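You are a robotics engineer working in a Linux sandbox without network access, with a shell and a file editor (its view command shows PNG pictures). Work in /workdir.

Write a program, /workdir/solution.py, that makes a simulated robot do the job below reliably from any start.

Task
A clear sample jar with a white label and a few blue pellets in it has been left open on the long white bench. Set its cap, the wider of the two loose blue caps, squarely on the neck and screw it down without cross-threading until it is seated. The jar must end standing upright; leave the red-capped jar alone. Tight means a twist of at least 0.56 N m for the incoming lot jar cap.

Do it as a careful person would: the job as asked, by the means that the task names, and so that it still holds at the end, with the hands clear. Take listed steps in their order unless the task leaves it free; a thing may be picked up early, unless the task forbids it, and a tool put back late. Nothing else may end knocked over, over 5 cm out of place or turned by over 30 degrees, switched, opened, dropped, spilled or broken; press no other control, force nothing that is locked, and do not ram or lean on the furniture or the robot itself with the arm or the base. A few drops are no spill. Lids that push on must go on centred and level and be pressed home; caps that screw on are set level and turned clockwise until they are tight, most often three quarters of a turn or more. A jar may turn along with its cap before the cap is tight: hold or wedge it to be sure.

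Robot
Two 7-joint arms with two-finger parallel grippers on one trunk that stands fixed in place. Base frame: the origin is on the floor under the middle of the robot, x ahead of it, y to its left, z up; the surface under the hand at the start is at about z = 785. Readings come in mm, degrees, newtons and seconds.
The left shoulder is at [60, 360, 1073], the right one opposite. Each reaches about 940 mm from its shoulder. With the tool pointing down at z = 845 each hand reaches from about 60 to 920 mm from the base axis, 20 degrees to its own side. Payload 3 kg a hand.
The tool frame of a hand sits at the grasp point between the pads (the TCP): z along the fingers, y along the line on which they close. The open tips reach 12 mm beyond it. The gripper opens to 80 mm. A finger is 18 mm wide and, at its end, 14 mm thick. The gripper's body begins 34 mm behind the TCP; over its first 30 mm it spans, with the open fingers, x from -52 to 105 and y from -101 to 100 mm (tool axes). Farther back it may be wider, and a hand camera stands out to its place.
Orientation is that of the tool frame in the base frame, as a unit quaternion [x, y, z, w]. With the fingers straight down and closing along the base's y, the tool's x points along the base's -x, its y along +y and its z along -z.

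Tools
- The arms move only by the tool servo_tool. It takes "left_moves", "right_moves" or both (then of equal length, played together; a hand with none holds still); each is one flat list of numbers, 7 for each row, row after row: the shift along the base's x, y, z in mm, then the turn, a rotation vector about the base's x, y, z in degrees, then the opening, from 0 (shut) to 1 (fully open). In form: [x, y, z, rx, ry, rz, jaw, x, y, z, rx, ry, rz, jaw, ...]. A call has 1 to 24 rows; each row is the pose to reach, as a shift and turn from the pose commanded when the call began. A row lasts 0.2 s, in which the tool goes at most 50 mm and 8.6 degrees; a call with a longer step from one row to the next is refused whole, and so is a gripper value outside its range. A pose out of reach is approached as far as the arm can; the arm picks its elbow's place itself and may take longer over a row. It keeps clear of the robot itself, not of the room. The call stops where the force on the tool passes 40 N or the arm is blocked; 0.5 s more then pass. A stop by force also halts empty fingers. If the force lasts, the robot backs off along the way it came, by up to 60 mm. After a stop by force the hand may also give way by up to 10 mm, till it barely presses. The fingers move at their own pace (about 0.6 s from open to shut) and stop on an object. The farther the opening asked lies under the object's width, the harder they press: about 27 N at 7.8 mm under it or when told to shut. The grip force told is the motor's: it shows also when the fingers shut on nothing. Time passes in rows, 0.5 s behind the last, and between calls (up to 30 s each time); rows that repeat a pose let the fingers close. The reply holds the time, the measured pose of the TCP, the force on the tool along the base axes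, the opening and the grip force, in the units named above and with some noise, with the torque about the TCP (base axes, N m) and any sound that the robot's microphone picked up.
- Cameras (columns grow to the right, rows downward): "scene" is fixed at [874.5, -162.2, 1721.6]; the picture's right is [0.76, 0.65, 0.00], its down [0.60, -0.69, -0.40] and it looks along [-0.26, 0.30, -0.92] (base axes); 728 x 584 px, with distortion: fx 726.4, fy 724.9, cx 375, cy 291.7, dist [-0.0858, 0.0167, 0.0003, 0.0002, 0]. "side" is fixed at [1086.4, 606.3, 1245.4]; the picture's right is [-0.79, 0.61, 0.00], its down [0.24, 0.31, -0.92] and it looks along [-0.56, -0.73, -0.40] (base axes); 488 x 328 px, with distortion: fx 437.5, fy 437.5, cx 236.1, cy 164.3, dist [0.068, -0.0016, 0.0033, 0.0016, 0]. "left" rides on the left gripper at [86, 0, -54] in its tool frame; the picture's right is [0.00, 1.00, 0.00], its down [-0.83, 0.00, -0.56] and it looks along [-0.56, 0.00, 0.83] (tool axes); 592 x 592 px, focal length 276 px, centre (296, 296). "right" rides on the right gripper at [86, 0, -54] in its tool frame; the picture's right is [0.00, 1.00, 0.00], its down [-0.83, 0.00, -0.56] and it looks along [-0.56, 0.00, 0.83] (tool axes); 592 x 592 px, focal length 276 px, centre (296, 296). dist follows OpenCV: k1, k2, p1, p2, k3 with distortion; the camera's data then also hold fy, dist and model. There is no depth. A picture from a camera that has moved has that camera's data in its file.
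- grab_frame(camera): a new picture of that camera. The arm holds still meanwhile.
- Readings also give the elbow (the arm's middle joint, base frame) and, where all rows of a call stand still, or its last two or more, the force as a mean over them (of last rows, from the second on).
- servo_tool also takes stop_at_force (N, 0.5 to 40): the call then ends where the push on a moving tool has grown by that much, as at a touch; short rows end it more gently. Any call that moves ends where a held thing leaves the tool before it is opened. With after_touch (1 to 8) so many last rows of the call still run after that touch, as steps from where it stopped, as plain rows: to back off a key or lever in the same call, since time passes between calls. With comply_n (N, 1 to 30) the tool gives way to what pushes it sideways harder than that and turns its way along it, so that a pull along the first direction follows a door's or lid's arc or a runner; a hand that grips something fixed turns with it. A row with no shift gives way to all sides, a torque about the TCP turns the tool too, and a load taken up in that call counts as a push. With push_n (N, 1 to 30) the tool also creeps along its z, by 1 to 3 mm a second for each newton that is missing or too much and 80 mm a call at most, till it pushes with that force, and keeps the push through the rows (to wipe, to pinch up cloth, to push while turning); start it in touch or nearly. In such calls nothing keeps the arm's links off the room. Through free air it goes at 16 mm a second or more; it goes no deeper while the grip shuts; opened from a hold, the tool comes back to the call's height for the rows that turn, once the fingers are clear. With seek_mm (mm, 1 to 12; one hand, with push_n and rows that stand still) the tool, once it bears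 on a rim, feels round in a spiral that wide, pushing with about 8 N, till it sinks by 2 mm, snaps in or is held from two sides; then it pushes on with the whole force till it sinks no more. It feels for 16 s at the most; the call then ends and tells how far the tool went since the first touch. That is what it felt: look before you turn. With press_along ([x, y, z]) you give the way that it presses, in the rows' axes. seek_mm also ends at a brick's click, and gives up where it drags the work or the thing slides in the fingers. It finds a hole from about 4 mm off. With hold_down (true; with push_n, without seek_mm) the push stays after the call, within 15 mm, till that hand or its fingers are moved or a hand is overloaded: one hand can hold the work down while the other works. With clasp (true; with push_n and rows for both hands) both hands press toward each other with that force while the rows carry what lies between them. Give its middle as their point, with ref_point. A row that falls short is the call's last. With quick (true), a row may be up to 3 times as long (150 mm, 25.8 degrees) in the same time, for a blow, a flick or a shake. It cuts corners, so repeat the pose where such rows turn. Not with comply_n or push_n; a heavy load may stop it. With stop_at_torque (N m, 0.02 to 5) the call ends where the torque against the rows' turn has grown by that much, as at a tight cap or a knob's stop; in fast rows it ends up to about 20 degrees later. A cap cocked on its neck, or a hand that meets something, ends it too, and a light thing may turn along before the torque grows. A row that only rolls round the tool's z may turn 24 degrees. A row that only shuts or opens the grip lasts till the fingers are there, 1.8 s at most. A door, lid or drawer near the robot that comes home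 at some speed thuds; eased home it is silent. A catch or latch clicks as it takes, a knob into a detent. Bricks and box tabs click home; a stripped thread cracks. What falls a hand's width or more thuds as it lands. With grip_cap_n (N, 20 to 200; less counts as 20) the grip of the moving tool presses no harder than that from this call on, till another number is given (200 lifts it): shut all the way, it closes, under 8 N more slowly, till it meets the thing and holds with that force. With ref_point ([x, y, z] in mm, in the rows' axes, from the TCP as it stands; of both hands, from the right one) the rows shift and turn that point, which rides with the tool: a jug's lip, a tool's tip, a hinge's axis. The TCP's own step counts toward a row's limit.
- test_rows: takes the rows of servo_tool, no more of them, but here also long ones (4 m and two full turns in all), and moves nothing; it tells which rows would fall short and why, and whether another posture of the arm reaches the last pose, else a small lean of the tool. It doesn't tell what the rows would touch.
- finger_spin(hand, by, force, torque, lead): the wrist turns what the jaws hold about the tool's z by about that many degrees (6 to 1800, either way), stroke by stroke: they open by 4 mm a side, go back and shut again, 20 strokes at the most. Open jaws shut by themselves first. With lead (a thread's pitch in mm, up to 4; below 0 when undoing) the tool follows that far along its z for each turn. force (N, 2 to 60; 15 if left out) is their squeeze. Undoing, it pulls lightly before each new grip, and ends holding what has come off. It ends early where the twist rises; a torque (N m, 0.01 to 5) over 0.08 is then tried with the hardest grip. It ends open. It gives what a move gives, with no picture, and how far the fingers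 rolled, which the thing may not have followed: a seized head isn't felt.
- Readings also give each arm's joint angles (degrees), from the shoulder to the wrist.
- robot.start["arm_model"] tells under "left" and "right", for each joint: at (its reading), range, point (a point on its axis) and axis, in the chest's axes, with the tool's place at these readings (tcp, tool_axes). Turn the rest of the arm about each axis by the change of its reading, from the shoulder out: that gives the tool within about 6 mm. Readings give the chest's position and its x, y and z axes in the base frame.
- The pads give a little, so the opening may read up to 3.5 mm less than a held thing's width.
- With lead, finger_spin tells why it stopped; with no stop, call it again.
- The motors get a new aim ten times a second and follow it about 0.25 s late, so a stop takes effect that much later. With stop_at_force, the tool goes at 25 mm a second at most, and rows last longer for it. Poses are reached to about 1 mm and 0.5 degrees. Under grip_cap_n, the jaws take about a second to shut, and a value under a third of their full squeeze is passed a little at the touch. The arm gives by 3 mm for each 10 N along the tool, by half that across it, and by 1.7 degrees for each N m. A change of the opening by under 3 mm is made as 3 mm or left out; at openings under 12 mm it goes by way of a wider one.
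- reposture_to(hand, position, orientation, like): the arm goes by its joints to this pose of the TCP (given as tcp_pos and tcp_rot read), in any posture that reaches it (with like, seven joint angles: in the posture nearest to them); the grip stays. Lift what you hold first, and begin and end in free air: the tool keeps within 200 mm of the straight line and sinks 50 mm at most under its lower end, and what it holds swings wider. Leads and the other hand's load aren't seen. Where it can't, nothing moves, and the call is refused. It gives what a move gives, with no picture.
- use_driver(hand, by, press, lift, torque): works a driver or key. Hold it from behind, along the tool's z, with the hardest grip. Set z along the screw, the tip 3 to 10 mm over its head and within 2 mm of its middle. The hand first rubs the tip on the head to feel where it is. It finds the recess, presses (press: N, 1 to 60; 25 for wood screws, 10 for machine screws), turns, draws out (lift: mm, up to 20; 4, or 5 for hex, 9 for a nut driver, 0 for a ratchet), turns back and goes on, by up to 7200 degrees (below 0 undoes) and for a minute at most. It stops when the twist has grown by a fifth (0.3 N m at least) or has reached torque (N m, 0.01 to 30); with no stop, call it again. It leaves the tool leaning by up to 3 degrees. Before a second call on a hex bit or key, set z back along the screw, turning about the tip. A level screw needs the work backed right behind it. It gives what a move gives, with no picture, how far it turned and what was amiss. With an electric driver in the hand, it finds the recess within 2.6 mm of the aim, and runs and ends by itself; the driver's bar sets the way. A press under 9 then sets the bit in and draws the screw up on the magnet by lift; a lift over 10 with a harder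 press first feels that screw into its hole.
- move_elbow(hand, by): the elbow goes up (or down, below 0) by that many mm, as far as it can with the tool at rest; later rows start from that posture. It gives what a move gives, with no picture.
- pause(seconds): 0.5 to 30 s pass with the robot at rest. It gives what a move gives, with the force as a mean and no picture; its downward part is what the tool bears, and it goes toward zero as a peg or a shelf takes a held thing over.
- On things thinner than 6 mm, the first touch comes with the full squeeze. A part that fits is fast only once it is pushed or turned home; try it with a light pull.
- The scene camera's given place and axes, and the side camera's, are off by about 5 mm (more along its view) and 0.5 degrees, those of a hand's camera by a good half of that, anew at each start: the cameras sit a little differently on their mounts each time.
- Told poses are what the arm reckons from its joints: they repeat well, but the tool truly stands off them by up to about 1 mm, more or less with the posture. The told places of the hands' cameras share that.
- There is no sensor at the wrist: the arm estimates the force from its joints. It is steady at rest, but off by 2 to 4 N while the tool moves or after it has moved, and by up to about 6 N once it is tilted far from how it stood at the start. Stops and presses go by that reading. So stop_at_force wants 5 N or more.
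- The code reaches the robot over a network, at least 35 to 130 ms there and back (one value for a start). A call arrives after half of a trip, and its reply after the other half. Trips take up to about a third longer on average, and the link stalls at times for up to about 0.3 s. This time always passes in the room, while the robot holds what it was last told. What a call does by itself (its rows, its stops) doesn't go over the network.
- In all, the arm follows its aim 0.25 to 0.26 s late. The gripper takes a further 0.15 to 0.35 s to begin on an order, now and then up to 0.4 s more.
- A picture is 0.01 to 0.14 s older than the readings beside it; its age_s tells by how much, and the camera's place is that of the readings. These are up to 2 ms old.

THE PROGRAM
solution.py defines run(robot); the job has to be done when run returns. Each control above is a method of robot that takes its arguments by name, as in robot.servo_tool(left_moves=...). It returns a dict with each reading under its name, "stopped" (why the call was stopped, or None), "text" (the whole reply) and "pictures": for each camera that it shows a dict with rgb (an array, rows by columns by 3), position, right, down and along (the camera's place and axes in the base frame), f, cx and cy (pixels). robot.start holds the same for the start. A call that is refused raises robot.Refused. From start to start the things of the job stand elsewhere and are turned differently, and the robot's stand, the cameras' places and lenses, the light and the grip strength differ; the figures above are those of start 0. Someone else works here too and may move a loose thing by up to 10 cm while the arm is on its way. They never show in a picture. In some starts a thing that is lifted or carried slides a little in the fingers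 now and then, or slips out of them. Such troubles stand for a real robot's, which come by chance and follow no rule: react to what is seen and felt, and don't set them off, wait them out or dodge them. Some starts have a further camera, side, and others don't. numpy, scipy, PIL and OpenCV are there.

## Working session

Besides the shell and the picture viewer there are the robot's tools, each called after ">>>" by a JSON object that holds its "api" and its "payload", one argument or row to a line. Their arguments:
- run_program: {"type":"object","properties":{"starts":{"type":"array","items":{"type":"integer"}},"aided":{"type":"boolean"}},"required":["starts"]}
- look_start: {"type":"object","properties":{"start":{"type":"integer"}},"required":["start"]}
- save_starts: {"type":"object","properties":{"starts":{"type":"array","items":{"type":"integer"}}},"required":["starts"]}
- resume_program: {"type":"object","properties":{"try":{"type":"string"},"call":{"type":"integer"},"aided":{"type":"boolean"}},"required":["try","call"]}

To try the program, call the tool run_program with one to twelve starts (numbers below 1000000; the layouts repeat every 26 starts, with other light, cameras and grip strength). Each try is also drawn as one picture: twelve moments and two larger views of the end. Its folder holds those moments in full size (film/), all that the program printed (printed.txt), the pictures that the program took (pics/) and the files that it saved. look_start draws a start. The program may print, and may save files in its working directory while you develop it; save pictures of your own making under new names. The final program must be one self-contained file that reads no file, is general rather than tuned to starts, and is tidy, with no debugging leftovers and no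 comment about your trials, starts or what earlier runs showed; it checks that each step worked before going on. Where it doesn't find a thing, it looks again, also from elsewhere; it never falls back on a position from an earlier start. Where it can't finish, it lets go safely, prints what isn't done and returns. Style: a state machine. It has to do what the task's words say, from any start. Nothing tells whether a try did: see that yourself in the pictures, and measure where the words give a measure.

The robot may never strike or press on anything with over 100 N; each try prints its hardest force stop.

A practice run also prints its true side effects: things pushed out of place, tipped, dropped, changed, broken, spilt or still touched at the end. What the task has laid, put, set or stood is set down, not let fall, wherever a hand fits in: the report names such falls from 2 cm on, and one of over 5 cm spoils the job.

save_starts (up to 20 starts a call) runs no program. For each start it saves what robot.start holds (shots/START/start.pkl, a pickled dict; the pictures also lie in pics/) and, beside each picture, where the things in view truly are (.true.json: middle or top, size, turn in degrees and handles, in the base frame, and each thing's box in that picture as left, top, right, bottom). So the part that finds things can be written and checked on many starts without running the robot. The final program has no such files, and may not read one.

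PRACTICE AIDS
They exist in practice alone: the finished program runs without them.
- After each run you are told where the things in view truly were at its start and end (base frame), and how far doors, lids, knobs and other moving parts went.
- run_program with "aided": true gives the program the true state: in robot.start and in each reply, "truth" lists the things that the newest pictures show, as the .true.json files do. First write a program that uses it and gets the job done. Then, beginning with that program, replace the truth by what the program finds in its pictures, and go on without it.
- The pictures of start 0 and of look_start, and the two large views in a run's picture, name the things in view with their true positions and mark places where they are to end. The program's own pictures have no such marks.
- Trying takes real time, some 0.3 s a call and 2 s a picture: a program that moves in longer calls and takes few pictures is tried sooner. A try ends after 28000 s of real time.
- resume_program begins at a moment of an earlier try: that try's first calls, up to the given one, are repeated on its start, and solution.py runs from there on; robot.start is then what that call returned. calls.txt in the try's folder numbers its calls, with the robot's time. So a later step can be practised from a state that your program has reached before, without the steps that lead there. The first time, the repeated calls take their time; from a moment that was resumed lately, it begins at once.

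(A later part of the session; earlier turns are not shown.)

```bash
cd /workdir; ls; ls dev; cat dev/main.py
```

```text
dev
pics
runs
shots
solution.py
start0
cam.py
crops.py
data.py
e1.py
e2.py
e3.py
e4.py
e5.py
e6.py
e7.py
exp1.py
exp2.py
kin.py
lib.py
m_left.png
m_right.png
m_scene.png
m_side.png
main.py
main_v1.py
mont.py
p1.py
p2.py
per.py
per2.py
rec.pkl
sum.py
t1.py
t10.py
t2.py
t3.py
t4.py
t5.py
t6.py
t7.py
t8.py
t9.py
v.png
v.py
v1.png
vision.py
vp.py
wrap.py
"""Screws the wide blue cap onto the open sample jar.

The jar is brought to a bare place that both hands reach. The right hand finds the axes of jar
and cap by gripping each from two crossed directions, sets the cap on level and runs it down.
The left hand then holds the jar while the cap is tightened, and puts the jar back where it stood.

Lengths are in mm, angles in degrees, forces in N and twists in N m, all in the base frame.
"""
import itertools
from collections import Counter
from enum import Enum, auto

import cv2
import numpy as np
from scipy.ndimage import map_coordinates
from scipy.spatial.transform import Rotation
from scipy.stats import iqr

# The things. Round bodies are given as rings of (radius, height above their base).
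BENCH = 785.0
RADIUS = 28.0
CAP_HEIGHT = 15.0
RIM = BENCH + 85.0
SEAT = BENCH + 73.5                 # the cap's lower edge when it is screwed down
CAP_RINGS = ((RADIUS, 0.0), (RADIUS, CAP_HEIGHT))
OPEN_RINGS = ((RADIUS, 0.0), (RADIUS, 60.0), (25.0, RIM - BENCH))
CAPPED_RINGS = ((RADIUS, 0.0), (RADIUS, SEAT + CAP_HEIGHT - BENCH))
PELLET_RINGS = ((17.0, 6.0), (17.0, 14.0))
TIGHT = 0.56
TWIST_AIM = 0.95                    # well over TIGHT, since the arms estimate twists only roughly

# The robot. Boxes are (x, y, z) ranges in the tool frame.
SHOULDERS = {'left': np.array([60.0, 360.0]), 'right': np.array([60.0, -360.0])}
CAMERA_PLACE = np.array([86.0, 0.0, -54.0])
PAD_BOX = ((-7.5, 9.5), (0.0, 8.5), (-5.5, 11.5))
HAND_BOXES = np.array([((-10, 10), (-55, 55), (-34, 12)),
                       ((-32, 32), (-102, 102), (-200, -34)),
                       ((-53, 115), (-30, 30), (-200, -44))], float)
MAX_ROWS = 21                       # keeps the turn of one call under half a circle
GIVE = 1.7                          # degrees that an arm gives for each N m

# The way of working.
WORK_PLACES = np.array([(720.0, 0.0), (745.0, -45.0), (690.0, 35.0)])   # in easy reach of both hands
PARKING_OFFSETS = np.array([(0.0, -200.0), (0.0, -250.0), (0.0, -300.0)])
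LOOKOUTS = ((((560, 380, 1050), 120, -75), ((560, -320, 1050), 30, 15)),   # left and right poses
            (((740, 330, 1020), 105, -75), ((640, -100, 1050), 0, 10)),
            (((560, 200, 1020), 140, -75), ((720, -380, 1030), 70, 15)))
TRAVEL = RIM + 55.0                 # a hand pointing down passes over the jar at this height
CROSSED_YAWS = (55.0, 145.0)
NUDGES = ((0, 0), (0, 0), (1, 0), (-1, 0), (0, 1), (0, -1), (2, 0), (-2, 0))   # along the tool's x and y
RUN_DOWN_TURN = 230.0
HOLDER_YAWS = (105.0, 120.0, 135.0, 150.0, 165.0)
HOLDER_LEAN = -75.0
STROKE_YAWS = (122.0, 76.0)
STROKE_LEAN = 40.0                  # leaves room for the holding hand's camera
MAX_SETBACKS = 10

UP = np.array([0.0, 0.0, 1.0])
LEVEL = np.eye(3)[:2]


class Setback(Exception):
    """A step did not work out."""


class State(Enum):
    SURVEY = auto()
    PARK_CAP = auto()
    FETCH_JAR = auto()
    CENTRE_JAR = auto()
    PICK_CAP = auto()
    SET_CAP = auto()
    RUN_DOWN = auto()
    TIGHTEN = auto()
    RETURN_JAR = auto()
    INSPECT = auto()
    RECOVER = auto()
    DONE = auto()
    FAILED = auto()


# ------------------------------------------------------------------------------------ geometry

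def at(xy, z):
    return np.array([xy[0], xy[1], z], float)


def distance(a, b):
    """Horizontal distance."""
    return float(np.hypot(a[0] - b[0], a[1] - b[1]))


def attitude(yaw, lean):
    """The tool turned by yaw about the vertical, its fingers leaning from straight down toward that yaw."""
    return Rotation.from_euler('ZY', [yaw, -lean], degrees=True) * Rotation.from_quat([0, 1, 0, 0])


def pointing(yaw, lean):
    return attitude(yaw, lean).apply(UP)


def solid(base, rings):
    """Points on the rings of an upright round body."""
    turn = np.linspace(0, 2 * np.pi, 60, endpoint=False)
    circle = np.c_[np.cos(turn), np.sin(turn), np.zeros(len(turn))]
    return np.vstack([base + radius * circle + height * UP for radius, height in rings])


def grid(reach, step, axes):
    """Shifts on a regular grid along the given directions."""
    ticks = np.arange(-reach, reach + step / 2, step)
    return np.array(list(itertools.product(ticks, repeat=len(axes)))) @ axes


def crossing(planes):
    """Where two upright planes meet, each given by a point and its normal."""
    return np.linalg.solve([normal[:2] for _, normal in planes], [normal[:2] @ point[:2] for point, normal in planes])


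def clearance(tcp, yaw, lean, jar):
    """The gap between an open hand at this pose and the jar."""
    rings = [(RADIUS, height) for height in np.linspace(0, RIM - BENCH, 8)]
    points = attitude(yaw, lean).inv().apply(solid(at(jar, BENCH), rings) - tcp)[:, None]
    outside = np.maximum(np.maximum(HAND_BOXES[..., 0] - points, points - HAND_BOXES[..., 1]), 0)
    return np.linalg.norm(outside, axis=-1).min()


def holder_place(jar, yaw, back=0.0):
    """The TCP's place for holding the jar's body from the side, or that far short of it."""
    return at(jar, BENCH + 50) - (5 + back) * pointing(yaw, HOLDER_LEAN)


# -------------------------------------------------------------------------------------- vision

def sample(image, pixels):
    return map_coordinates(image, [pixels[..., 1], pixels[..., 0]], order=1, cval=np.nan)


class View:
    """A picture and its camera; lightness and colour are kept relative to the white bench."""

    def __init__(self, picture):
        self.origin = np.array(picture['position'], float)
        self.axes = np.array([picture[key] for key in ('right', 'down', 'along')], float)
        self.matrix = np.array([[picture['f'], 0, picture['cx']],
                                [0, picture.get('fy', picture['f']), picture['cy']], [0, 0, 1]], float)
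        self.distortion = np.array(picture.get('dist', np.zeros(5)), float)
        rgb = cv2.GaussianBlur(picture['rgb'].astype(np.float32) / 255, (0, 0), 1.0)
        colours = rgb[::4, ::4].reshape(-1, 3)
        levels = colours.mean(1)
        low, high = np.percentile(levels, [50, 90])
        white = np.median(colours[(levels >= low) & (levels <= high)], axis=0)
        red, green, blue = np.log(rgb / (white + 1e-3) + 0.08).transpose(2, 0, 1)
        self.light = (red + green + blue) / 3
        self.blue = np.minimum(blue - red, 2.2 * (blue - green))
        self.red = red - green

    def pixels(self, points):
        local = (points - self.origin) @ self.axes.T
        u, v = np.moveaxis(local[..., :2] / np.maximum(local[..., 2:], 1.0), -1, 0)
        k1, k2, p1, p2, k3 = self.distortion
        r2 = np.minimum(u * u + v * v, 4.0)
        radial = 1 + k1 * r2 + k2 * r2 ** 2 + k3 * r2 ** 3
        bent = np.stack([u * radial + 2 * p1 * u * v + p2 * (r2 + 2 * u * u),
                         v * radial + p1 * (r2 + 2 * v * v) + 2 * p2 * u * v], -1)
        return bent * np.diag(self.matrix)[:2] + self.matrix[:2, 2]

    def on_level(self, pixels, z):
        """Where the rays through these pixels meet the level z."""
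        flat = cv2.undistortPoints(pixels.reshape(-1, 1, 2).astype(float), self.matrix, self.distortion)
        rays = np.c_[flat[:, 0], np.ones(len(flat))] @ self.axes
        return self.origin[:2] + rays[:, :2] * (z - self.origin[2]) / np.minimum(rays[:, 2:], -1e-3)

    def outline(self, body):
        """Evenly spaced points on a convex body's silhouette, with the outward normals in the picture."""
        pixels = self.pixels(body)
        hull = cv2.convexHull(pixels.astype(np.float32), returnPoints=False)[:, 0]
        hull = np.r_[hull, hull[0]]
        way = np.r_[0, np.cumsum(np.linalg.norm(np.diff(pixels[hull], axis=0), axis=1))]
        stations = np.linspace(0, way[-1], 72, endpoint=False)
        points = np.stack([np.interp(stations, way, column) for column in body[hull].T], 1)
        pixels = self.pixels(points)
        tangents = np.roll(pixels, -1, 0) - np.roll(pixels, 1, 0)
        normals = tangents[:, ::-1] * [1, -1] / (np.linalg.norm(tangents, axis=1, keepdims=True) + 1e-9)
        return points, normals * np.sign(np.sum((pixels - pixels.mean(0)) * normals))

    def inside(self, image, body):
        """The image's values within a convex body's silhouette."""
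        mask = np.zeros(image.shape, np.uint8)
        corners = np.clip(self.pixels(body), -2000, 2000).round().astype(np.int32)
        cv2.fillConvexPoly(mask, cv2.convexHull(corners), 1)
        return image[mask > 0] if mask.any() else np.zeros(1)

    def blue_within(self, body):
        """The share of a body's silhouette that is blue."""
        return np.mean(self.inside(self.blue, body) > 0.18)

    def blue_along(self, body):
        """The share of a body's outline that is blue."""
        return np.mean(np.nan_to_num(sample(self.blue, self.pixels(self.outline(body)[0]))) > 0.22)

    def match(self, bodies, axes, reach, contrast):
        """Shift bodies along the axes till their outlines lie on dark-inside edges; gives shift and score."""
        shift = np.zeros(3)
        coarse = min(max(reach / 12, 0.5), 1.5) if len(axes) < 3 else 1.0
        for span, step in ((reach, coarse), (coarse, coarse / 5)):
            points, normals = map(np.vstack, zip(*(self.outline(body + shift) for body in bodies)))
            shifts = grid(span, step, axes)
            pixels = self.pixels(points + shifts[:, None])
            rise = sample(self.light, pixels + 1.5 * normals) - sample(self.light, pixels - 1.5 * normals)
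            scores = np.nan_to_num(np.tanh(rise / contrast)).mean(1)
            shift = shift + shifts[scores.argmax()]
        return shift, scores.max()

    def blue_spots(self, z, near=None):
        """Places on the level z that are worth a closer look: the expected one and the blue patches."""
        spots = [] if near is None else [near]
        kernel = np.ones((3, 3), np.uint8)
        for level in (0.45, 0.3, 0.17):
            mask = cv2.morphologyEx((self.blue > level).astype(np.uint8), cv2.MORPH_OPEN, kernel)
            mask = cv2.morphologyEx(mask, cv2.MORPH_CLOSE, kernel)
            for contour in cv2.findContours(mask, cv2.RETR_EXTERNAL, cv2.CHAIN_APPROX_NONE)[0]:
                points = self.on_level(contour, z)
                spot = (points.min(0) + points.max(0)) / 2
                wanted = np.hypot(*spot) < 1150 if near is None else distance(spot, near) < 140
                if (wanted and cv2.contourArea(contour) > 40 and np.ptp(points, axis=0).max() < 140
                        and all(distance(spot, other) > 6 for other in spots)):
                    spots.append(spot)
        return spots

    def shows_bare_bench(self, points):
        pixels = self.pixels(points)
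        return (sample(self.light, pixels) > -0.5) & (np.abs(sample(self.blue, pixels)) < 0.2)


class HandView(View):
    """A picture from a hand's camera, with the TCP and the tool's axes (as rows) that go with it."""

    def __init__(self, picture):
        super().__init__(picture)
        right, down, along = self.axes
        x = -0.8268 * down - 0.5626 * along
        self.tool = np.array([x, right, np.cross(x, right)])
        self.tcp = self.origin - CAMERA_PLACE @ self.tool

    def step_across(self, image, depth, side, shifts):
        """For each shift, the image's step across an arc of the cap's rim at this depth behind the TCP."""
        turn = np.radians(np.linspace(-45, 45, 31))
        arc = side * np.c_[np.cos(turn), np.sin(turn), np.zeros(len(turn))]
        inner, outer = (sample(image, self.pixels(self.tcp + (radius * arc + depth * UP + shifts[:, None]) @ self.tool))
                        for radius in (RADIUS - 0.6, RADIUS + 0.6))
        return np.nan_to_num(inner - outer)

    def cap_between_fingers(self):
        """Where the cap's middle appears in the tool frame, judged by its near lower and far upper edges."""
        shifts = grid(10, 0.125, LEVEL)
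        near = shifts[self.step_across(self.blue, CAP_HEIGHT, 1, shifts).mean(1).argmax()]
        shifts = near + grid(10, 0.125, LEVEL[:1])
        far = shifts[np.abs(self.step_across(np.exp(self.light), 0, -1, shifts)).mean(1).argmax()]
        slants = (CAMERA_PLACE[0] - [RADIUS, -RADIUS]) / ([CAP_HEIGHT, 0] - CAMERA_PLACE[2])
        x, z = np.linalg.solve(np.c_[np.ones(2), slants], [near[0], far[0]])
        return np.array([x, near[1], z])


def find_cap(view, near=None):
    """The wide cap on the bench: a smooth blue disc as wide as the jar. The narrow one does not fill it."""
    found = []
    for spot in view.blue_spots(BENCH + CAP_HEIGHT / 2, near):
        shift, score = view.match([solid(at(spot, BENCH), CAP_RINGS)], LEVEL, 12, 0.4)
        base = at(spot, BENCH) + shift
        top = solid(base, [(RADIUS - 3, CAP_HEIGHT)])
        surround = solid(base, [(RADIUS + 4, -3), (RADIUS + 4, CAP_HEIGHT + 3)])
        grain = iqr(view.inside(view.light, solid(base, [(RADIUS - 8, CAP_HEIGHT)])))
        if (score > 0.5 and view.blue_within(top) > 0.75 and view.blue_along(surround) < 0.15
                and grain < (0.09 if near is None else 0.4)):
            found.append((score, *base[:2]))
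    return np.array(max(found)[1:]) if found else None


def find_open_jar(view, near=None):
    """The open jar: a clear, upright body with grainy blue at its bottom and no red cap."""
    found = []
    for spot in view.blue_spots(BENCH + 20, near):
        shift, score = view.match([solid(at(spot, BENCH), OPEN_RINGS)], LEVEL, 24, 0.15)
        base = at(spot, BENCH) + shift
        pellets = solid(base, PELLET_RINGS)
        wall = solid(base, [(radius - 2, height) for radius, height in OPEN_RINGS])
        mouth = solid(base, [(RADIUS - 6, RIM - BENCH - 10)])
        if (score > (0.6 if near is None else 0.42) and view.blue_along(wall) < 0.25
                and np.percentile(view.inside(view.blue, pellets), 80) > 0.12
                and iqr(view.inside(view.light, pellets)) > 0.07
                and np.mean(view.inside(view.red, mouth) > 0.3) < 0.1):
            found.append((score, *base[:2]))
    return np.array(max(found)[1:]) if found else None


def find_capped_jar(view, near=None):
    """The jar standing upright with the blue cap on it."""
    found = []
    for spot in view.blue_spots(SEAT + CAP_HEIGHT / 2, near):
        bodies = [solid(at(spot, BENCH), CAPPED_RINGS), solid(at(spot, SEAT), CAP_RINGS)]
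        shift, score = view.match(bodies, LEVEL, 15, 0.2)
        top = solid(at(spot, SEAT) + shift, [(RADIUS - 3, CAP_HEIGHT)])
        if score > 0.55 and view.blue_within(top) > 0.75:
            found.append((score, *(spot + shift[:2])))
    return np.array(max(found)[1:]) if found else None


def cap_level(view, jar):
< truncated lines 360-510 >
...lse State.FAILED
        if state is State.FAILED:
            self.give_up()

    # States

    def survey(self):
        """Find the jar and the loose cap, from further places if need be."""
        jar = cap = None
        for view in self.survey_views():
            if jar is None:
                jar = self.find_jar(view)
            if cap is None and not self.capped:
                cap = find_cap(view)
            if jar is not None and (cap is not None or self.capped):
                break
        else:
            raise Setback(f'the {"jar" if jar is None else "cap"} is nowhere to be seen')
        self.jar, self.cap = jar, cap
        if self.work is None:
            self.work = self.choose_work_place()
        self.watch_jar()
        self.jar = self.sight_jar(tolerance=150)
        if self.tight:
            return State.RETURN_JAR
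        return State.FETCH_JAR if self.capped else State.PARK_CAP

    def park_cap(self):
        """Put the cap out of the jar's way, where the right hand can stand upright over it."""
        self.parking = max(self.work + PARKING_OFFSETS,
                           key=lambda place: min(distance(place, self.jar), 160))
        if distance(self.cap, self.parking) < 25:
            return State.FETCH_JAR
        yaw, lean = self.choose_cap_grip()
        height = BENCH + CAP_HEIGHT + abs(lean) / 10
        self.lower_round_cap(height, yaw, lean)
        self.right.grip()
        way = np.linspace(at(self.cap, height), at(self.parking, height), 12)
        passes = all(clearance(place, yaw, lean, self.jar) > 6 for place in way)
        carry = height + 12 if passes else TRAVEL
        self.right.move(at(self.cap, carry), step=15)
        self.right.move(at(self.parking, carry), step=25)
        self.put_cap_down(height)
        self.cap = self.parking
        return State.FETCH_JAR

    def fetch_jar(self):
        """Bring the jar to the work place."""
        self.jar = self.sight_jar(tolerance=150)
        if distance(self.jar, self.work) > 15:
            self.take_jar()
            if self.home is None:
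                self.home = self.jar
            self.carry_jar(self.work)
        return State.TIGHTEN if self.capped else State.CENTRE_JAR

    def centre_jar(self):
        """Grip the jar from two crossed directions; its axis is where the two mid-planes meet."""
        self.right.move(at(self.jar, TRAVEL), CROSSED_YAWS[0], 0)
        self.sight_jar()
        self.right.move(at(self.jar, RIM + 20), CROSSED_YAWS[0], 0)
        planes = []
        for yaw in CROSSED_YAWS:
            self.right.move(at(self.jar, RIM - 25), yaw, 0, stop_at_force=12)
            self.right.grip()
            planes.append((self.right.place, self.right.closing))
            self.right.release()
        self.jar = crossing(planes)
        self.right.move(at(self.jar, TRAVEL))
        return State.PICK_CAP

    def pick_cap(self):
        """Sight the cap between the open fingers, then grip it level at right angles to that sighting."""
        self.lower_round_cap(BENCH + CAP_HEIGHT, CROSSED_YAWS[0], 0)
        loose = self.right.look()
        self.right.move(at(self.cap, BENCH + CAP_HEIGHT), CROSSED_YAWS[1], 0)
        self.right.grip()
        held = self.right.look()
        self.cap_look = held.cap_between_fingers()
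        aside = loose.cap_between_fingers()[1] - self.cap_look[1]
        middle = crossing([(loose.tcp + aside * loose.tool[1], loose.tool[1]), (held.tcp, held.tool[1])])
        if distance(middle, held.tcp) > 4:
            raise Setback('the cap is gripped off its middle')
        self.cap_offset = at(middle - held.tcp[:2], BENCH - self.right.place[2])
        return State.SET_CAP

    def set_cap(self):
        """Set the cap level on the neck; it drops over it only within about a millimetre."""
        yaw = CROSSED_YAWS[1]
        on_rim = at(self.jar, RIM) - self.cap_offset
        self.right.move(at(self.right.place, on_rim[2] + 14), yaw, 0, step=20)
        for nudge in NUDGES:
            aim = on_rim + attitude(yaw, 0).apply([*nudge, 0])
            self.right.move(aim + 14 * UP, yaw, 0, step=25)
            self.sight_jar()
            sideways, _, down = self.cap_slide()
            if abs(sideways) > 1.5 or abs(down) > 5:
                raise Setback('the cap has slid in the fingers')
            self.right.ease_down(aim + (3 + down) * UP)
            self.right.lower_to_touch(aim[2] + down - 12)
            if self.right.place[2] - self.cap_slide()[2] < aim[2] - 4.5:
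                self.capped = True
                return State.RUN_DOWN
            self.right.move(at(self.right.place, aim[2] + 8), yaw, 0)
        raise Setback('the cap does not drop over the neck')

    def run_down(self):
        """Turn the cap clockwise under a light push, which also keeps the jar from turning."""
        self.right.send([np.zeros(6)] * 3, push_n=12)
        for _ in range(2):
            turns = np.linspace(0, -RUN_DOWN_TURN / 2, 15)[1:]
            self.right.send([np.r_[np.zeros(5), turn] for turn in turns], push_n=15)
        self.jar = self.right.place[:2]
        self.right.release()
        self.right.move(at(self.jar, TRAVEL + 20))
        return State.TIGHTEN

    def tighten(self):
        """Hold the jar with the left hand and turn the cap stroke by stroke till it is tight."""
        self.right.move(self.stroke_place(back=130), STROKE_YAWS[0], STROKE_LEAN)
        self.take_jar()
        for _ in range(8):
            self.right.move(self.stroke_place(back=30), STROKE_YAWS[0], STROKE_LEAN)
            self.right.move(self.stroke_place(), STROKE_YAWS[0], STROKE_LEAN, stop_at_force=12)
            self.tight = self.stroke()
            if self.tight:
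                break
        else:
            raise Setback('the cap does not get tight')
        self.withdraw_right()
        return State.RETURN_JAR

    def return_jar(self):
        """Stand the jar where it was taken from."""
        target = self.jar if self.home is None else self.home
        if not self.left.holding and distance(self.jar, target) > 8:
            self.take_jar()
        if self.left.holding:
            self.carry_jar(target)
        return State.INSPECT

    def inspect(self):
        """See that the jar stands upright with its cap seated."""
        level = cap_level(self.left.look(), self.jar)
        if level is None or level > SEAT + 5:
            raise Setback('the cap does not look seated')
        print('Done: the cap is tight and the jar stands upright in its place.')
        return State.DONE

    def recover(self):
        """Set down what is held and draw both hands back, then look anew."""
        self.let_go()
        return State.SURVEY

    # Looking

    def survey_views(self):
        for lookout in (None, *LOOKOUTS):
            if lookout:
                for hand, (place, yaw, lean) in zip((self.left, self.right), lookout):
                    hand.move(np.array(place, float), yaw, lean)
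            yield View(self.robot.grab_frame(camera='scene')['pictures']['scene'])
            yield self.right.look()
            yield self.left.look()

    def find_jar(self, view, near=None):
        return (find_capped_jar if self.capped else find_open_jar)(view, near)

    def sight_jar(self, tolerance=10):
        """Where the left camera sees the jar, which has to be about where it is expected."""
        seen = self.find_jar(self.left.look(), self.jar)
        if seen is None or distance(seen, self.jar) > tolerance:
            raise Setback('the jar is not where it was')
        return seen

    def sight_cap(self, tolerance=10):
        """Where the right camera sees the cap, which has to be about where it is expected."""
        seen = find_cap(self.right.look(), self.cap)
        if seen is None or distance(seen, self.cap) > tolerance:
            raise Setback('the cap is not where it was')
        return seen

    def cap_slide(self):
        """How far the held cap has moved in the tool frame; a tilt shows as a move along x."""
        return self.right.look().cap_between_fingers() - self.cap_look

    # Choosing

    def choose_work_place(self):
        """The first work place where the bench is bare, there and where the cap will lie."""
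        views = [View(self.robot.start['pictures']['scene']), self.left.start_view, self.right.start_view]

        def bare_share(work):
            points = np.vstack([at(place, BENCH) + grid(50, 10, LEVEL) for place in (work, work + PARKING_OFFSETS[0])])
            bare = np.any([view.shows_bare_bench(points) for view in views], axis=0)
            ours = [min(distance(point, self.jar), distance(point, self.cap)) < 2 * RADIUS for point in points]
            return min(np.mean(bare | ours), 0.95)

        return max(WORK_PLACES, key=bare_share)

    def choose_cap_grip(self):
        """The most upright attitude that reaches the cap and keeps clear of the jar."""
        place = at(self.cap, BENCH + CAP_HEIGHT)
        for lean, middle in ((0, 40), (12, 40), (22, 30), (-38, 200)):
            gaps = {yaw: clearance(place, yaw, lean, self.jar) for yaw in range(middle - 100, middle + 101, 10)}
            ranked = sorted(gaps, key=lambda yaw: abs(yaw - middle) / 5 - min(gaps[yaw], 25))
            for yaw in ranked[:3]:
                if gaps[yaw] > 8 and yaw <= 240 and self.right.reaches(place, yaw, lean):
                    return yaw, lean
        raise Setback('the cap is out of reach')

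    def choose_holder_yaw(self, jar):
        for yaw in HOLDER_YAWS:
            if self.left.reaches(holder_place(jar, yaw), yaw, HOLDER_LEAN):
                return yaw
        raise Setback('the jar is out of reach')

    # Handling the jar

    def watch_jar(self):
        """Take the left hand to where it sees the jar and is out of the right hand's way; gives its yaw."""
        yaw = self.choose_holder_yaw(self.jar)
        place = holder_place(self.jar, yaw, back=175) + 45 * UP
        if np.linalg.norm(self.left.place - place) > 20 or abs(self.left.yaw - yaw) > 5:
            self.left.move(place, yaw, HOLDER_LEAN)
        return yaw

    def take_jar(self):
        yaw = self.watch_jar()
        self.left.move(holder_place(self.jar, yaw, back=70), yaw, HOLDER_LEAN)
        self.jar = self.sight_jar()
        self.left.move(holder_place(self.jar, yaw, back=45), yaw, HOLDER_LEAN, step=15)
        self.left.move(holder_place(self.jar, yaw), yaw, HOLDER_LEAN, step=12)
        self.left.grip()

    def carry_jar(self, target):
        """Carry the held jar just above the bench, stand it at the target and see that it stands there."""
        yaw = self.choose_holder_yaw(target)
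        place = holder_place(target, yaw)
        if distance(self.jar, target) > 1:
            self.left.move(self.left.place + 7 * UP, step=4)
            self.left.move(place + 7 * UP, yaw, HOLDER_LEAN, step=20)
        self.jar = target
        self.put_jar_down()
        self.watch_jar()
        self.sight_jar()

    def put_jar_down(self):
        if self.left.holding:
            self.left.lower_to_touch(holder_place(self.jar, self.left.yaw)[2] - 1.5)
        self.left.release()
        self.left.move(self.left.place - 70 * self.left.rotation.apply(UP), step=20)

    # Handling the cap

    def lower_round_cap(self, height, yaw, lean):
        """Bring the open right fingers round the cap, looking at cap and jar on the way down."""
        self.right.move(at(self.cap, TRAVEL), yaw, lean)
        self.cap = self.sight_cap(tolerance=30)
        self.sight_jar()
        self.right.move(at(self.cap, height + 40), yaw, lean, step=30)
        self.cap = self.sight_cap()
        self.right.move(at(self.cap, height), yaw, lean, stop_at_force=12)

    def put_cap_down(self, height):
        if self.right.place[2] > height + 25:
            self.right.move(at(self.right.place, height + 20), step=20)
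        self.right.lower_to_touch(height - 1.5)
        self.right.release()
        self.right.move(at(self.right.place, TRAVEL))

    def stroke_place(self, back=0.0):
        return at(self.jar, SEAT + 9) - (4 + back) * pointing(STROKE_YAWS[0], STROKE_LEAN)

    def twist_signs(self):
        """Three measures of the twist on the cap: each arm's estimate and how far the holding arm gives."""
        return np.array([self.right.twist, -self.left.twist, -self.left.measured_yaw / GIVE])

    def stroke(self):
        """One clockwise stroke about the jar's axis; tells whether the cap is tight."""
        unloaded = self.twist_signs()
        self.right.grip()
        twists, tight = [0.0], False
        while self.right.yaw > STROKE_YAWS[1] and not tight and len(twists) < 20:
            turn = np.r_[np.zeros(5), -6.0 if twists[-1] < TIGHT else -3.5]
            pivot = at(self.jar, SEAT + 9) - self.right.place
            self.right.send([turn, turn], ref_point=[float(value) for value in pivot])
            if not self.left.holding:
                raise Setback('the left hand lost its hold')
            twists.append(np.mean(self.twist_signs() - unloaded))
            slipping = len(twists) > 6 and np.mean(twists[-3:]) < np.mean(twists[-6:-3]) + 0.08
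            tight = np.mean(twists[-2:]) > TWIST_AIM or (slipping and np.mean(twists[-4:]) > 1.2 * TIGHT)
        self.right.release()
        return tight

    # Letting go

    def withdraw_right(self):
        """Draw the open right hand back along its fingers, then up and to its own side."""
        if self.right.place[2] < TRAVEL - 10:
            back = -self.right.rotation.apply(UP) if self.right.lean > 30 else UP
            self.right.move(self.right.place + back * (TRAVEL + 20 - self.right.place[2]) / back[2], step=25)
        self.right.move(at(SHOULDERS['right'] + [560, 60], TRAVEL + 70), 55, 0)

    def let_go(self):
        """Set down whatever the hands hold, and leave them open and clear."""
        if self.right.holding and not self.capped and self.right.place[2] > BENCH + CAP_HEIGHT + 4:
            if self.right.place[2] > RIM and self.cap_offset is not None:
                self.right.move(at(self.right.place, max(self.right.place[2], RIM + 30)), step=15)
                self.right.move(at(self.parking, self.right.place[2]), step=25)
            self.put_cap_down(BENCH + CAP_HEIGHT + abs(self.right.lean) / 10)
        self.right.release()
        self.withdraw_right()
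        if self.left.place[2] < RIM + 20:
            self.put_jar_down()
            self.left.move(at(self.left.place, TRAVEL + 20))

    def give_up(self):
        try:
            self.let_go()
        except (Setback, self.robot.Refused) as trouble:
            print(f'The hands could not be drawn clear: {trouble}')
        if self.tight:
            print('Not done: the cap was tightened, but the jar was not seen upright and seated in its place.')
        else:
            print(f'Not done: the cap is {"on the jar but not tight" if self.capped else "not on the jar"}.')


def run(robot):
    Job(robot).run()
```

```bash
cd /workdir; cat dev/wrap.py; cat dev/t10.py; cat dev/t7.py; cat dev/data.py; cat dev/sum.py; cat dev/exp2.py; ls runs
```

```text
# ---- development wrapper ----
import pickle, sys, time
_run = run
def run(robot):
    np.set_printoptions(precision=1, suppress=True, linewidth=250)
    f = open('log.txt', 'w'); T = {}; S = {'n': 0, 'state': ''}
    JAR = 'incoming lot jar'; CAP = JAR + ' cap'
    def log(*a): print(*a, file=f, flush=True)
    def tr(n): return '%s y%.0f t%.0f' % (np.array(T[n]['centre']).astype(int), T[n]['yaw'], T[n]['tilt']) if n in T else '?'
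    def take(r):
        for t in r.get('truth') or []: T[t['name']] = t
    take(robot.start)
    first = robot.start
    if len(first.get('pictures') or {}) < 3:
        first = dict(robot.pause(seconds=0.5)); first['pictures'] = {}
        for c in ('scene', 'left', 'right'):
            r = robot.grab_frame(camera=c); take(r); first['pictures'].update(r['pictures'])
    class Proxy:
        start = first; Refused = robot.Refused
        def test_rows(s, **k): return robot.test_rows(**k)
        def grab_frame(s, camera):
            r = robot.grab_frame(camera=camera); take(r); S['n'] += 1
            names = [t['name'] for t in r.get('truth') or []]
            pickle.dump(dict(pic=r['pictures'][camera], truth=dict(T), now={k: v for k, v in job.left.readings.items() if k not in ('pictures', 'arm_model', 'truth')},
                             mount=(job.left if camera == 'left' else job.right).mount_error, jar=job.jar, cap=job.cap), open('v%02d_%s_%s.pkl' % (S['n'], S['state'], camera), 'wb'))
            log('  pic%02d %s' % (S['n'], camera), 'JAR', tr(JAR) if JAR in names else '-', 'CAP', tr(CAP) if CAP in names else '-')
            return r
        def servo_tool(s, **k):
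            r = robot.servo_tool(**k); h = 'left' if 'left_moves' in k else 'right'
            extra = ['TEXT ' + l[:150] for l in r['text'].split('\n') if not l.startswith(('t:', 'left_', 'right_', 'chest', 'left joints', 'right joints', 'stopped in row'))]
            log('    t%.1f %s n%d' % (r['t'], h[0], len(k[h + '_moves']) // 7), np.array(r[h + '_tcp_pos']), 'F', np.array(r[h + '_wrist_force']), 'gap', r[h + '_finger_gap'], r[h + '_finger_force'],
                [x for x in k if 'moves' not in x], (r['stopped'] or '')[:80], *extra)
            return r
    job = Job(Proxy())
    for st in State:
        name = st.name.lower()
        if hasattr(job, name):
            def w(fn=getattr(job, name), name=name):
                S['state'] = name; log('==', name)
                try: return fn()
                except Exception as e: log('!!', repr(e)); raise
            setattr(job, name, w)
    g = globals()
    for name in ('find_cap', 'find_open_jar', 'find_capped_jar', 'cap_level', 'crossing'):
        def w(*a, fn=g[name], name=name):
            r = fn(*a); log('   >', name, r); return r
        g[name] = w
    for name in ('twist_signs', 'cap_slide', 'choose_cap_grip', 'choose_work_place'):
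        def w(fn=getattr(job, name), name=name):
            r = fn(); log('   >', name, np.round(np.array(r) * 100) if name == 'twist_signs' else r, '%.1f' % job.right.yaw); return r
        setattr(job, name, w)
    if 'HOOK' in g: HOOK(job, log)
    job.run()
import sys,glob,pickle,numpy as np,cv2,collections
sys.path.insert(0,'/workdir/dev')
from main import *
from multiprocessing import Pool
def one(f):
    d=pickle.load(open(f,'rb')); st=f.split('/')[-1][4:-4].lstrip('_')
    if d['jar'] is None: return
    v=HandView(d['pic']); v.origin=v.origin+d['mount']@v.tool; spot=d['jar']
    if any(k in st for k in ('tighten','return','inspect')):
        bodies = [solid(at(spot, BENCH), CAPPED_RINGS), solid(at(spot, SEAT), CAP_RINGS)]
        shift, score = v.match(bodies, LEVEL, 15, 0.2)
        top = solid(at(spot, SEAT) + shift, [(RADIUS - 3, CAP_HEIGHT)])
        return f,'capped',[score,v.blue_within(top)]
    shift, score = v.match([solid(at(spot, BENCH), OPEN_RINGS)], LEVEL, 24, 0.15)
    base = at(spot, BENCH) + shift
    pellets = solid(base, PELLET_RINGS)
    wall = solid(base, [(radius - 2, height) for radius, height in OPEN_RINGS])
    mouth = solid(base, [(RADIUS - 6, RIM - BENCH - 10)])
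    return f,'set' if 'set' in st else 'open',[score,v.blue_along(wall),np.percentile(v.inside(v.blue, pellets), 80),iqr(v.inside(v.light, pellets)),np.mean(v.inside(v.red, mouth) > 0.3),np.linalg.norm(shift)]
if __name__=='__main__':
    fs=sum((glob.glob(f'runs/{a}*/v*_left.pkl') for a in sys.argv[1:]),[])
    R=[r for r in Pool(4).map(one,fs) if r]
    np.set_printoptions(precision=3,suppress=True,linewidth=200)
    for k in ('open','set','capped'):
        a=np.array([r[2] for r in R if r[1]==k]); names=[r[0][5:] for r in R if r[1]==k]
        print(k,len(a)); print(np.percentile(a,[0,2,10,50,90,100],axis=0))
        print([names[i] for i in a.argmin(0)]); print([names[i] for i in a.argmax(0)])
import sys,time; sys.path.insert(0,'/workdir/dev')
from t5 import items
from main import *
from collections import defaultdict
np.set_printoptions(precision=1,suppress=True,linewidth=200)
R=defaultdict(lambda:Counter()); t=time.time(); n=0
for tag,i,p,j,c in items():
    v=View(p); n+=1
    for kind,f,tr,near in(('cap',find_cap,c,None),('jar',find_open_jar,j,None),('capN',find_cap,c,c+[5,-4]),('jarN',find_open_jar,j,j+[9,9]),('capped',find_capped_jar,np.array([0,0]),None)):
        r=f(v,near); k='none' if r is None else 'ok' if distance(r,tr)<24 else 'FALSE'
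        R[tag,kind][k]+=1
        if k=='FALSE' and kind!='capped': print(tag,i,kind,r-c)
for k in sorted(R): print(k,dict(R[k]))
print((time.time()-t)/n)
import pickle,json,glob,numpy as np
JAR='incoming lot jar'; CAP='incoming lot jar cap'
CAPS={1:(830,-100),4:(830,-100),14:(780,-100),17:(830,-150)}
def start(i):
    s=pickle.load(open(f'/workdir/shots/{i}/start.pkl','rb')); T={}
    for k in (i,i%26,i%26+26):
        for f in glob.glob(f'/workdir/shots/{k}/pics/*.true.json'):
            for t in json.load(open(f))['things']: T.setdefault(t['name'],t)
    return s,T
import sys,glob,re,numpy as np
for d in sorted(sum((glob.glob(f'runs/{a}*') for a in sys.argv[1:]),[]),key=lambda s:(s[:8],int(s.split('start')[1]))):
    L=open(d+'/log.txt').read().split('\n')
    state=''; yaws=None; y0=None; tw=[]; base=None; tries=0; grip=0; sounds=[]; bad=[]; fresh=False; lvl=None
    for i,l in enumerate(L):
        if l.startswith('=='):
            state=l[3:]
            if state=='run_down': y0=yaws
        m=re.search(r'JAR \[.*?\] y(-?\d+) t(\d+) CAP \[.*?\] y(-?\d+) t(\d+)',l)
        if m: yaws=(int(m[1]),int(m[3]))
        if state=='set_cap' and 'stop_at_force' in l: tries+=1
        if l.startswith('!!'): bad.append(state+':'+l[11:60])
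        if 'TEXT' in l: sounds.append(state+':'+l.split('TEXT')[1][:90])
        if 'cap_level' in l: lvl=l.split()[-1][:5]
        m=re.search(r'twist_signs \[(.*?)\] (\S+)',l)
        if m:
            v=np.array([float(x) for x in m[1].split()])
            if 'ref_point' not in L[i-1]: base=v; tw.append('|')
            else: last=v-base; tw.append('%d'%last.mean())
        m=re.search(r'gap 5\d\.\d (\S+)',l)
        if m and state=='run_down': grip=m[1]
    rel=None if y0 is None else ((y0[1]-yaws[1])-(y0[0]-yaws[0]))%360
    print(d[5:].ljust(14),'grip',grip,'sets',tries,'rel',rel,'lvl',lvl,' '.join(tw),last.astype(int) if tw else '',*bad,*sounds)

def HOOK(job, log):
    def go():
        h, l = job.right, job.left
        h.opening = l.opening = 0.0
        job.jar = (h.place + 4 * pointing(h.yaw, h.lean))[:2]
        h.release(); l.look()
        def turns(steps):
            z = job.twist_signs(); h.grip()
            for s in steps:
                turn = np.r_[np.zeros(5), s]
                pivot = at(job.jar, SEAT + 9) - h.place
                h.send([turn, turn], ref_point=[float(v) for v in pivot])
                job.twist_signs(); l.look()
            h.release(); l.look()
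        turns([1.5] * 14)
        for k in range(3):
            h.move(job.stroke_place(back=30), STROKE_YAWS[0], STROKE_LEAN)
            h.move(job.stroke_place(), STROKE_YAWS[0], STROKE_LEAN, stop_at_force=12)
            turns([-4] * 11)
        job.withdraw_right(); job.put_jar_down()
    job.run = go
003_start11
004_start11
005_start11
006_start11
007_start11
008_start11
009_start11
010_start11
011_start0
012_start0
013_start1
013_start12
013_start15
013_start20
013_start22
013_start27
013_start29
013_start34
013_start36
013_start4
013_start7
013_start9
014_start0
014_start4
015_start0
016_start0
017_start0
017_start4
018_start0
018_start4
019_start1
019_start10
019_start11
019_start12
019_start13
019_start2
019_start3
019_start5
019_start6
019_start7
019_start8
019_start9
020_start8
021_start40
021_start41
021_start42
021_start43
021_start44
021_start45
021_start46
021_start47
021_start48
021_start49
021_start50
021_start51
```

```bash
cd /workdir; sed -n 355,515p dev/main.py; cat dev/t5.py
```

```text
    def holding(self):
        return self.opening == 0 and abs(self.gap - (2 * RADIUS - 1.5)) < 3.5

    def take_readings(self, reply):
        self.readings.update(reply)
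        fingers = self.rotation.apply(UP)
        self.yaw = self.measured_yaw
        self.lean = np.degrees(np.arctan2(np.cross(fingers, self.closing)[2], -fingers[2]))

    def calibrated(self, view):
        """Correct the camera's place by where the open fingers' dark pads appear in its pictures."""
        if self.opening == 1:
            pad = np.array(list(itertools.product(*PAD_BOX))) + [0, self.gap / 2, 0]
            pads = [view.tcp + (pad * [1, side, 1]) @ view.tool for side in (1, -1)]
            shift, score = view.match(pads, view.tool, 8, 0.6)
            if score > self.mount_score:
                self.mount_error, self.mount_score = -view.tool @ shift, score
        view.origin = view.origin + self.mount_error @ view.tool
        return view

    def look(self):
        return self.calibrated(HandView(self.robot.grab_frame(camera=self.name)['pictures'][self.name]))

    def row(self, place, yaw, lean):
        turn = attitude(yaw, lean) * self.rotation.inv()
        return np.r_[place - self.place, turn.as_rotvec(degrees=True)]

    def moves(self, rows):
        return {f'{self.name}_moves': [float(value) for row in rows for value in (*row, self.opening)]}

    def reaches(self, place, yaw, lean):
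        """Whether the arm reaches this pose with some stretch to spare."""
        outward = place[:2] - SHOULDERS[self.name]
        farther = place + at(15 * outward / np.linalg.norm(outward), 0)
        return 'every row is in reach' in self.robot.test_rows(**self.moves([self.row(farther, yaw, lean)]))['text']

    def send(self, rows, may_touch=False, **options):
        """Play rows of shift and turn; tells whether a touch ended them. Any other stop is a setback."""
        was_holding = self.holding
        reply = self.robot.servo_tool(**self.moves(rows), **options)
        self.take_readings(reply)
        if was_holding and not self.holding:
            raise Setback(f'the {self.name} hand lost its hold')
        if reply['stopped'] and not may_touch:
            raise Setback(reply['stopped'])
        return bool(reply['stopped'])

    def move(self, place, yaw=None, lean=None, step=42.0, **options):
        """Go straight to a pose by at most step mm a row; tells whether a touch ended the move."""
        goal = np.r_[place, self.yaw if yaw is None else yaw, self.lean if lean is None else lean]
        for _ in range(6):
            here = np.r_[self.place, self.yaw, self.lean]
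            way = goal - here
            count = int(max(np.linalg.norm(way[:3]) / step, np.linalg.norm(way[3:]) / 8.0)) + 1
            poses = [here + way * index / count for index in range(1, min(count, MAX_ROWS) + 1)]
            if self.send([self.row(pose[:3], *pose[3:]) for pose in poses], **options):
                return True
            if count <= MAX_ROWS and np.linalg.norm(self.place - place) < 8:
                return False
        raise Setback(f'the {self.name} hand does not get to its place')

    def ease_down(self, place):
        """Come down to a place in stages, each taking out half of what the arm's friction has left."""
        for stages in (3, 2, 1):
            way = (place - self.place) / [2, 2, stages]
            self.send([np.r_[way, 0, 0, 0]])

    def lower_to_touch(self, z):
        self.move(at(self.place, z), step=2.0, may_touch=True, stop_at_force=6)

    def grip(self):
        self.opening = 0.0
        self.send([np.zeros(6)] * 2)
        if not self.holding:
            raise Setback(f'the {self.name} hand shut to {self.gap:.0f} mm, which is neither jar nor cap')

    def release(self):
        self.opening = 1.0
        self.send([np.zeros(6)], may_touch=True)


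# ------------------------------------------------------------------------------------- the job

class Job:
    """The state machine: each state is the method of its name and returns the next state."""

    def __init__(self, robot):
        self.robot = robot
        readings = {}
        self.left, self.right = Hand(robot, 'left', readings), Hand(robot, 'right', readings)
        self.jar = self.cap = None      # where they stand, as last known
        self.home = None                # where the jar was taken from
        self.work = self.parking = None
        self.cap_offset = None          # from the right TCP to the middle of the held cap's lower edge
        self.cap_look = None            # how the cap lay in the fingers when it was gripped
        self.capped = self.tight = False

    def run(self):
        state, setbacks = State.SURVEY, 0
        while state not in (State.DONE, State.FAILED):
            try:
                state = getattr(self, state.name.lower())()
            except (Setback, self.robot.Refused) as trouble:
                print(f'{state.name}: {trouble}')
                setbacks += 1
                state = State.RECOVER if setbacks <= MAX_SETBACKS else State.FAILED
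        if state is State.FAILED:
            self.give_up()

    # States

    def survey(self):
        """Find the jar and the loose cap, from further places if need be."""
        jar = cap = None
        for view in self.survey_views():
            if jar is None:
                jar = self.find_jar(view)
            if cap is None and not self.capped:
                cap = find_cap(view)
            if jar is not None and (cap is not None or self.capped):
                break
        else:
            raise Setback(f'the {"jar" if jar is None else "cap"} is nowhere to be seen')
        self.jar, self.cap = jar, cap
        if self.work is None:
            self.work = self.choose_work_place()
        self.watch_jar()
        self.jar = self.sight_jar(tolerance=150)
        if self.tight:
            return State.RETURN_JAR
        return State.FETCH_JAR if self.capped else State.PARK_CAP

    def park_cap(self):
        """Put the cap out of the jar's way, where the right hand can stand upright over it."""
        self.parking = max(self.work + PARKING_OFFSETS,
                           key=lambda place: min(distance(place, self.jar), 160))
        if distance(self.cap, self.parking) < 25:
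            return State.FETCH_JAR
        yaw, lean = self.choose_cap_grip()
        height = BENCH + CAP_HEIGHT + abs(lean) / 10
        self.lower_round_cap(height, yaw, lean)
        self.right.grip()
        way = np.linspace(at(self.cap, height), at(self.parking, height), 12)
        passes = all(clearance(place, yaw, lean, self.jar) > 6 for place in way)
        carry = height + 12 if passes else TRAVEL
        self.right.move(at(self.cap, carry), step=15)
        self.right.move(at(self.parking, carry), step=25)
        self.put_cap_down(height)
        self.cap = self.parking
        return State.FETCH_JAR

    def fetch_jar(self):
        """Bring the jar to the work place."""
        self.jar = self.sight_jar(tolerance=150)
        if distance(self.jar, self.work) > 15:
            self.take_jar()
            if self.home is None:
                self.home = self.jar
            self.carry_jar(self.work)
        return State.TIGHTEN if self.capped else State.CENTRE_JAR

import sys,glob,pickle,time; sys.path.insert(0,'/workdir/dev')
from data import *; from vision import *
np.set_printoptions(precision=2,suppress=True,linewidth=200,floatmode='fixed',sign=' ')
def items():
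    for i in range(40):
        s,T=start(i); j=np.array(T[JAR]['centre'][:2]); c=np.array(T[CAP]['centre'][:2] if CAP in T else CAPS[i%26])
        for cam in('scene','left','right'): yield cam+'0',i,s['pictures'][cam],j,c
    for f in sorted(glob.glob('runs/013_*/v*.pkl')):
        d=pickle.load(open(f,'rb')); tag=f.split('_')[-1][:-4]
        if tag=='scene': continue
        yield tag,f.split('/')[1][9:],d['pic'],np.array(d['truth'][JAR]['centre'][:2]),np.array(d['truth'][CAP]['centre'][:2])
if __name__=='__main__':
  rec=[]
  for tag,i,p,j,c in items():
    v=View(p); seen=[]; seenj=[]
    for o in v.blue_patches():
        pts=v.on_level(o,BENCH+8); g=pts.mean(0); size=np.linalg.norm(pts-g,axis=1).mean()
        if not(450<g[0]<1150 and abs(g[1])<700) or size>50: continue
        if size>17 and all(distance(g,q)>6 for q in seen):
            seen.append(g); xy,f=cap_feats(v,g); rec.append(('cap',tag,i,distance(xy,c)<22,distance(xy,j)<35,xy-c,f))
        g=v.on_level(o,BENCH+20).mean(0)
        if all(distance(g,q)>12 for q in seenj):
            seenj.append(g); xy,f=jar_feats(v,g); rec.append(('jar',tag,i,distance(xy,j)<(22 if tag=='scene0' else 14),distance(xy,c)<35,xy-c,f))
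  pickle.dump(rec,open('dev/rec.pkl','wb'))
```

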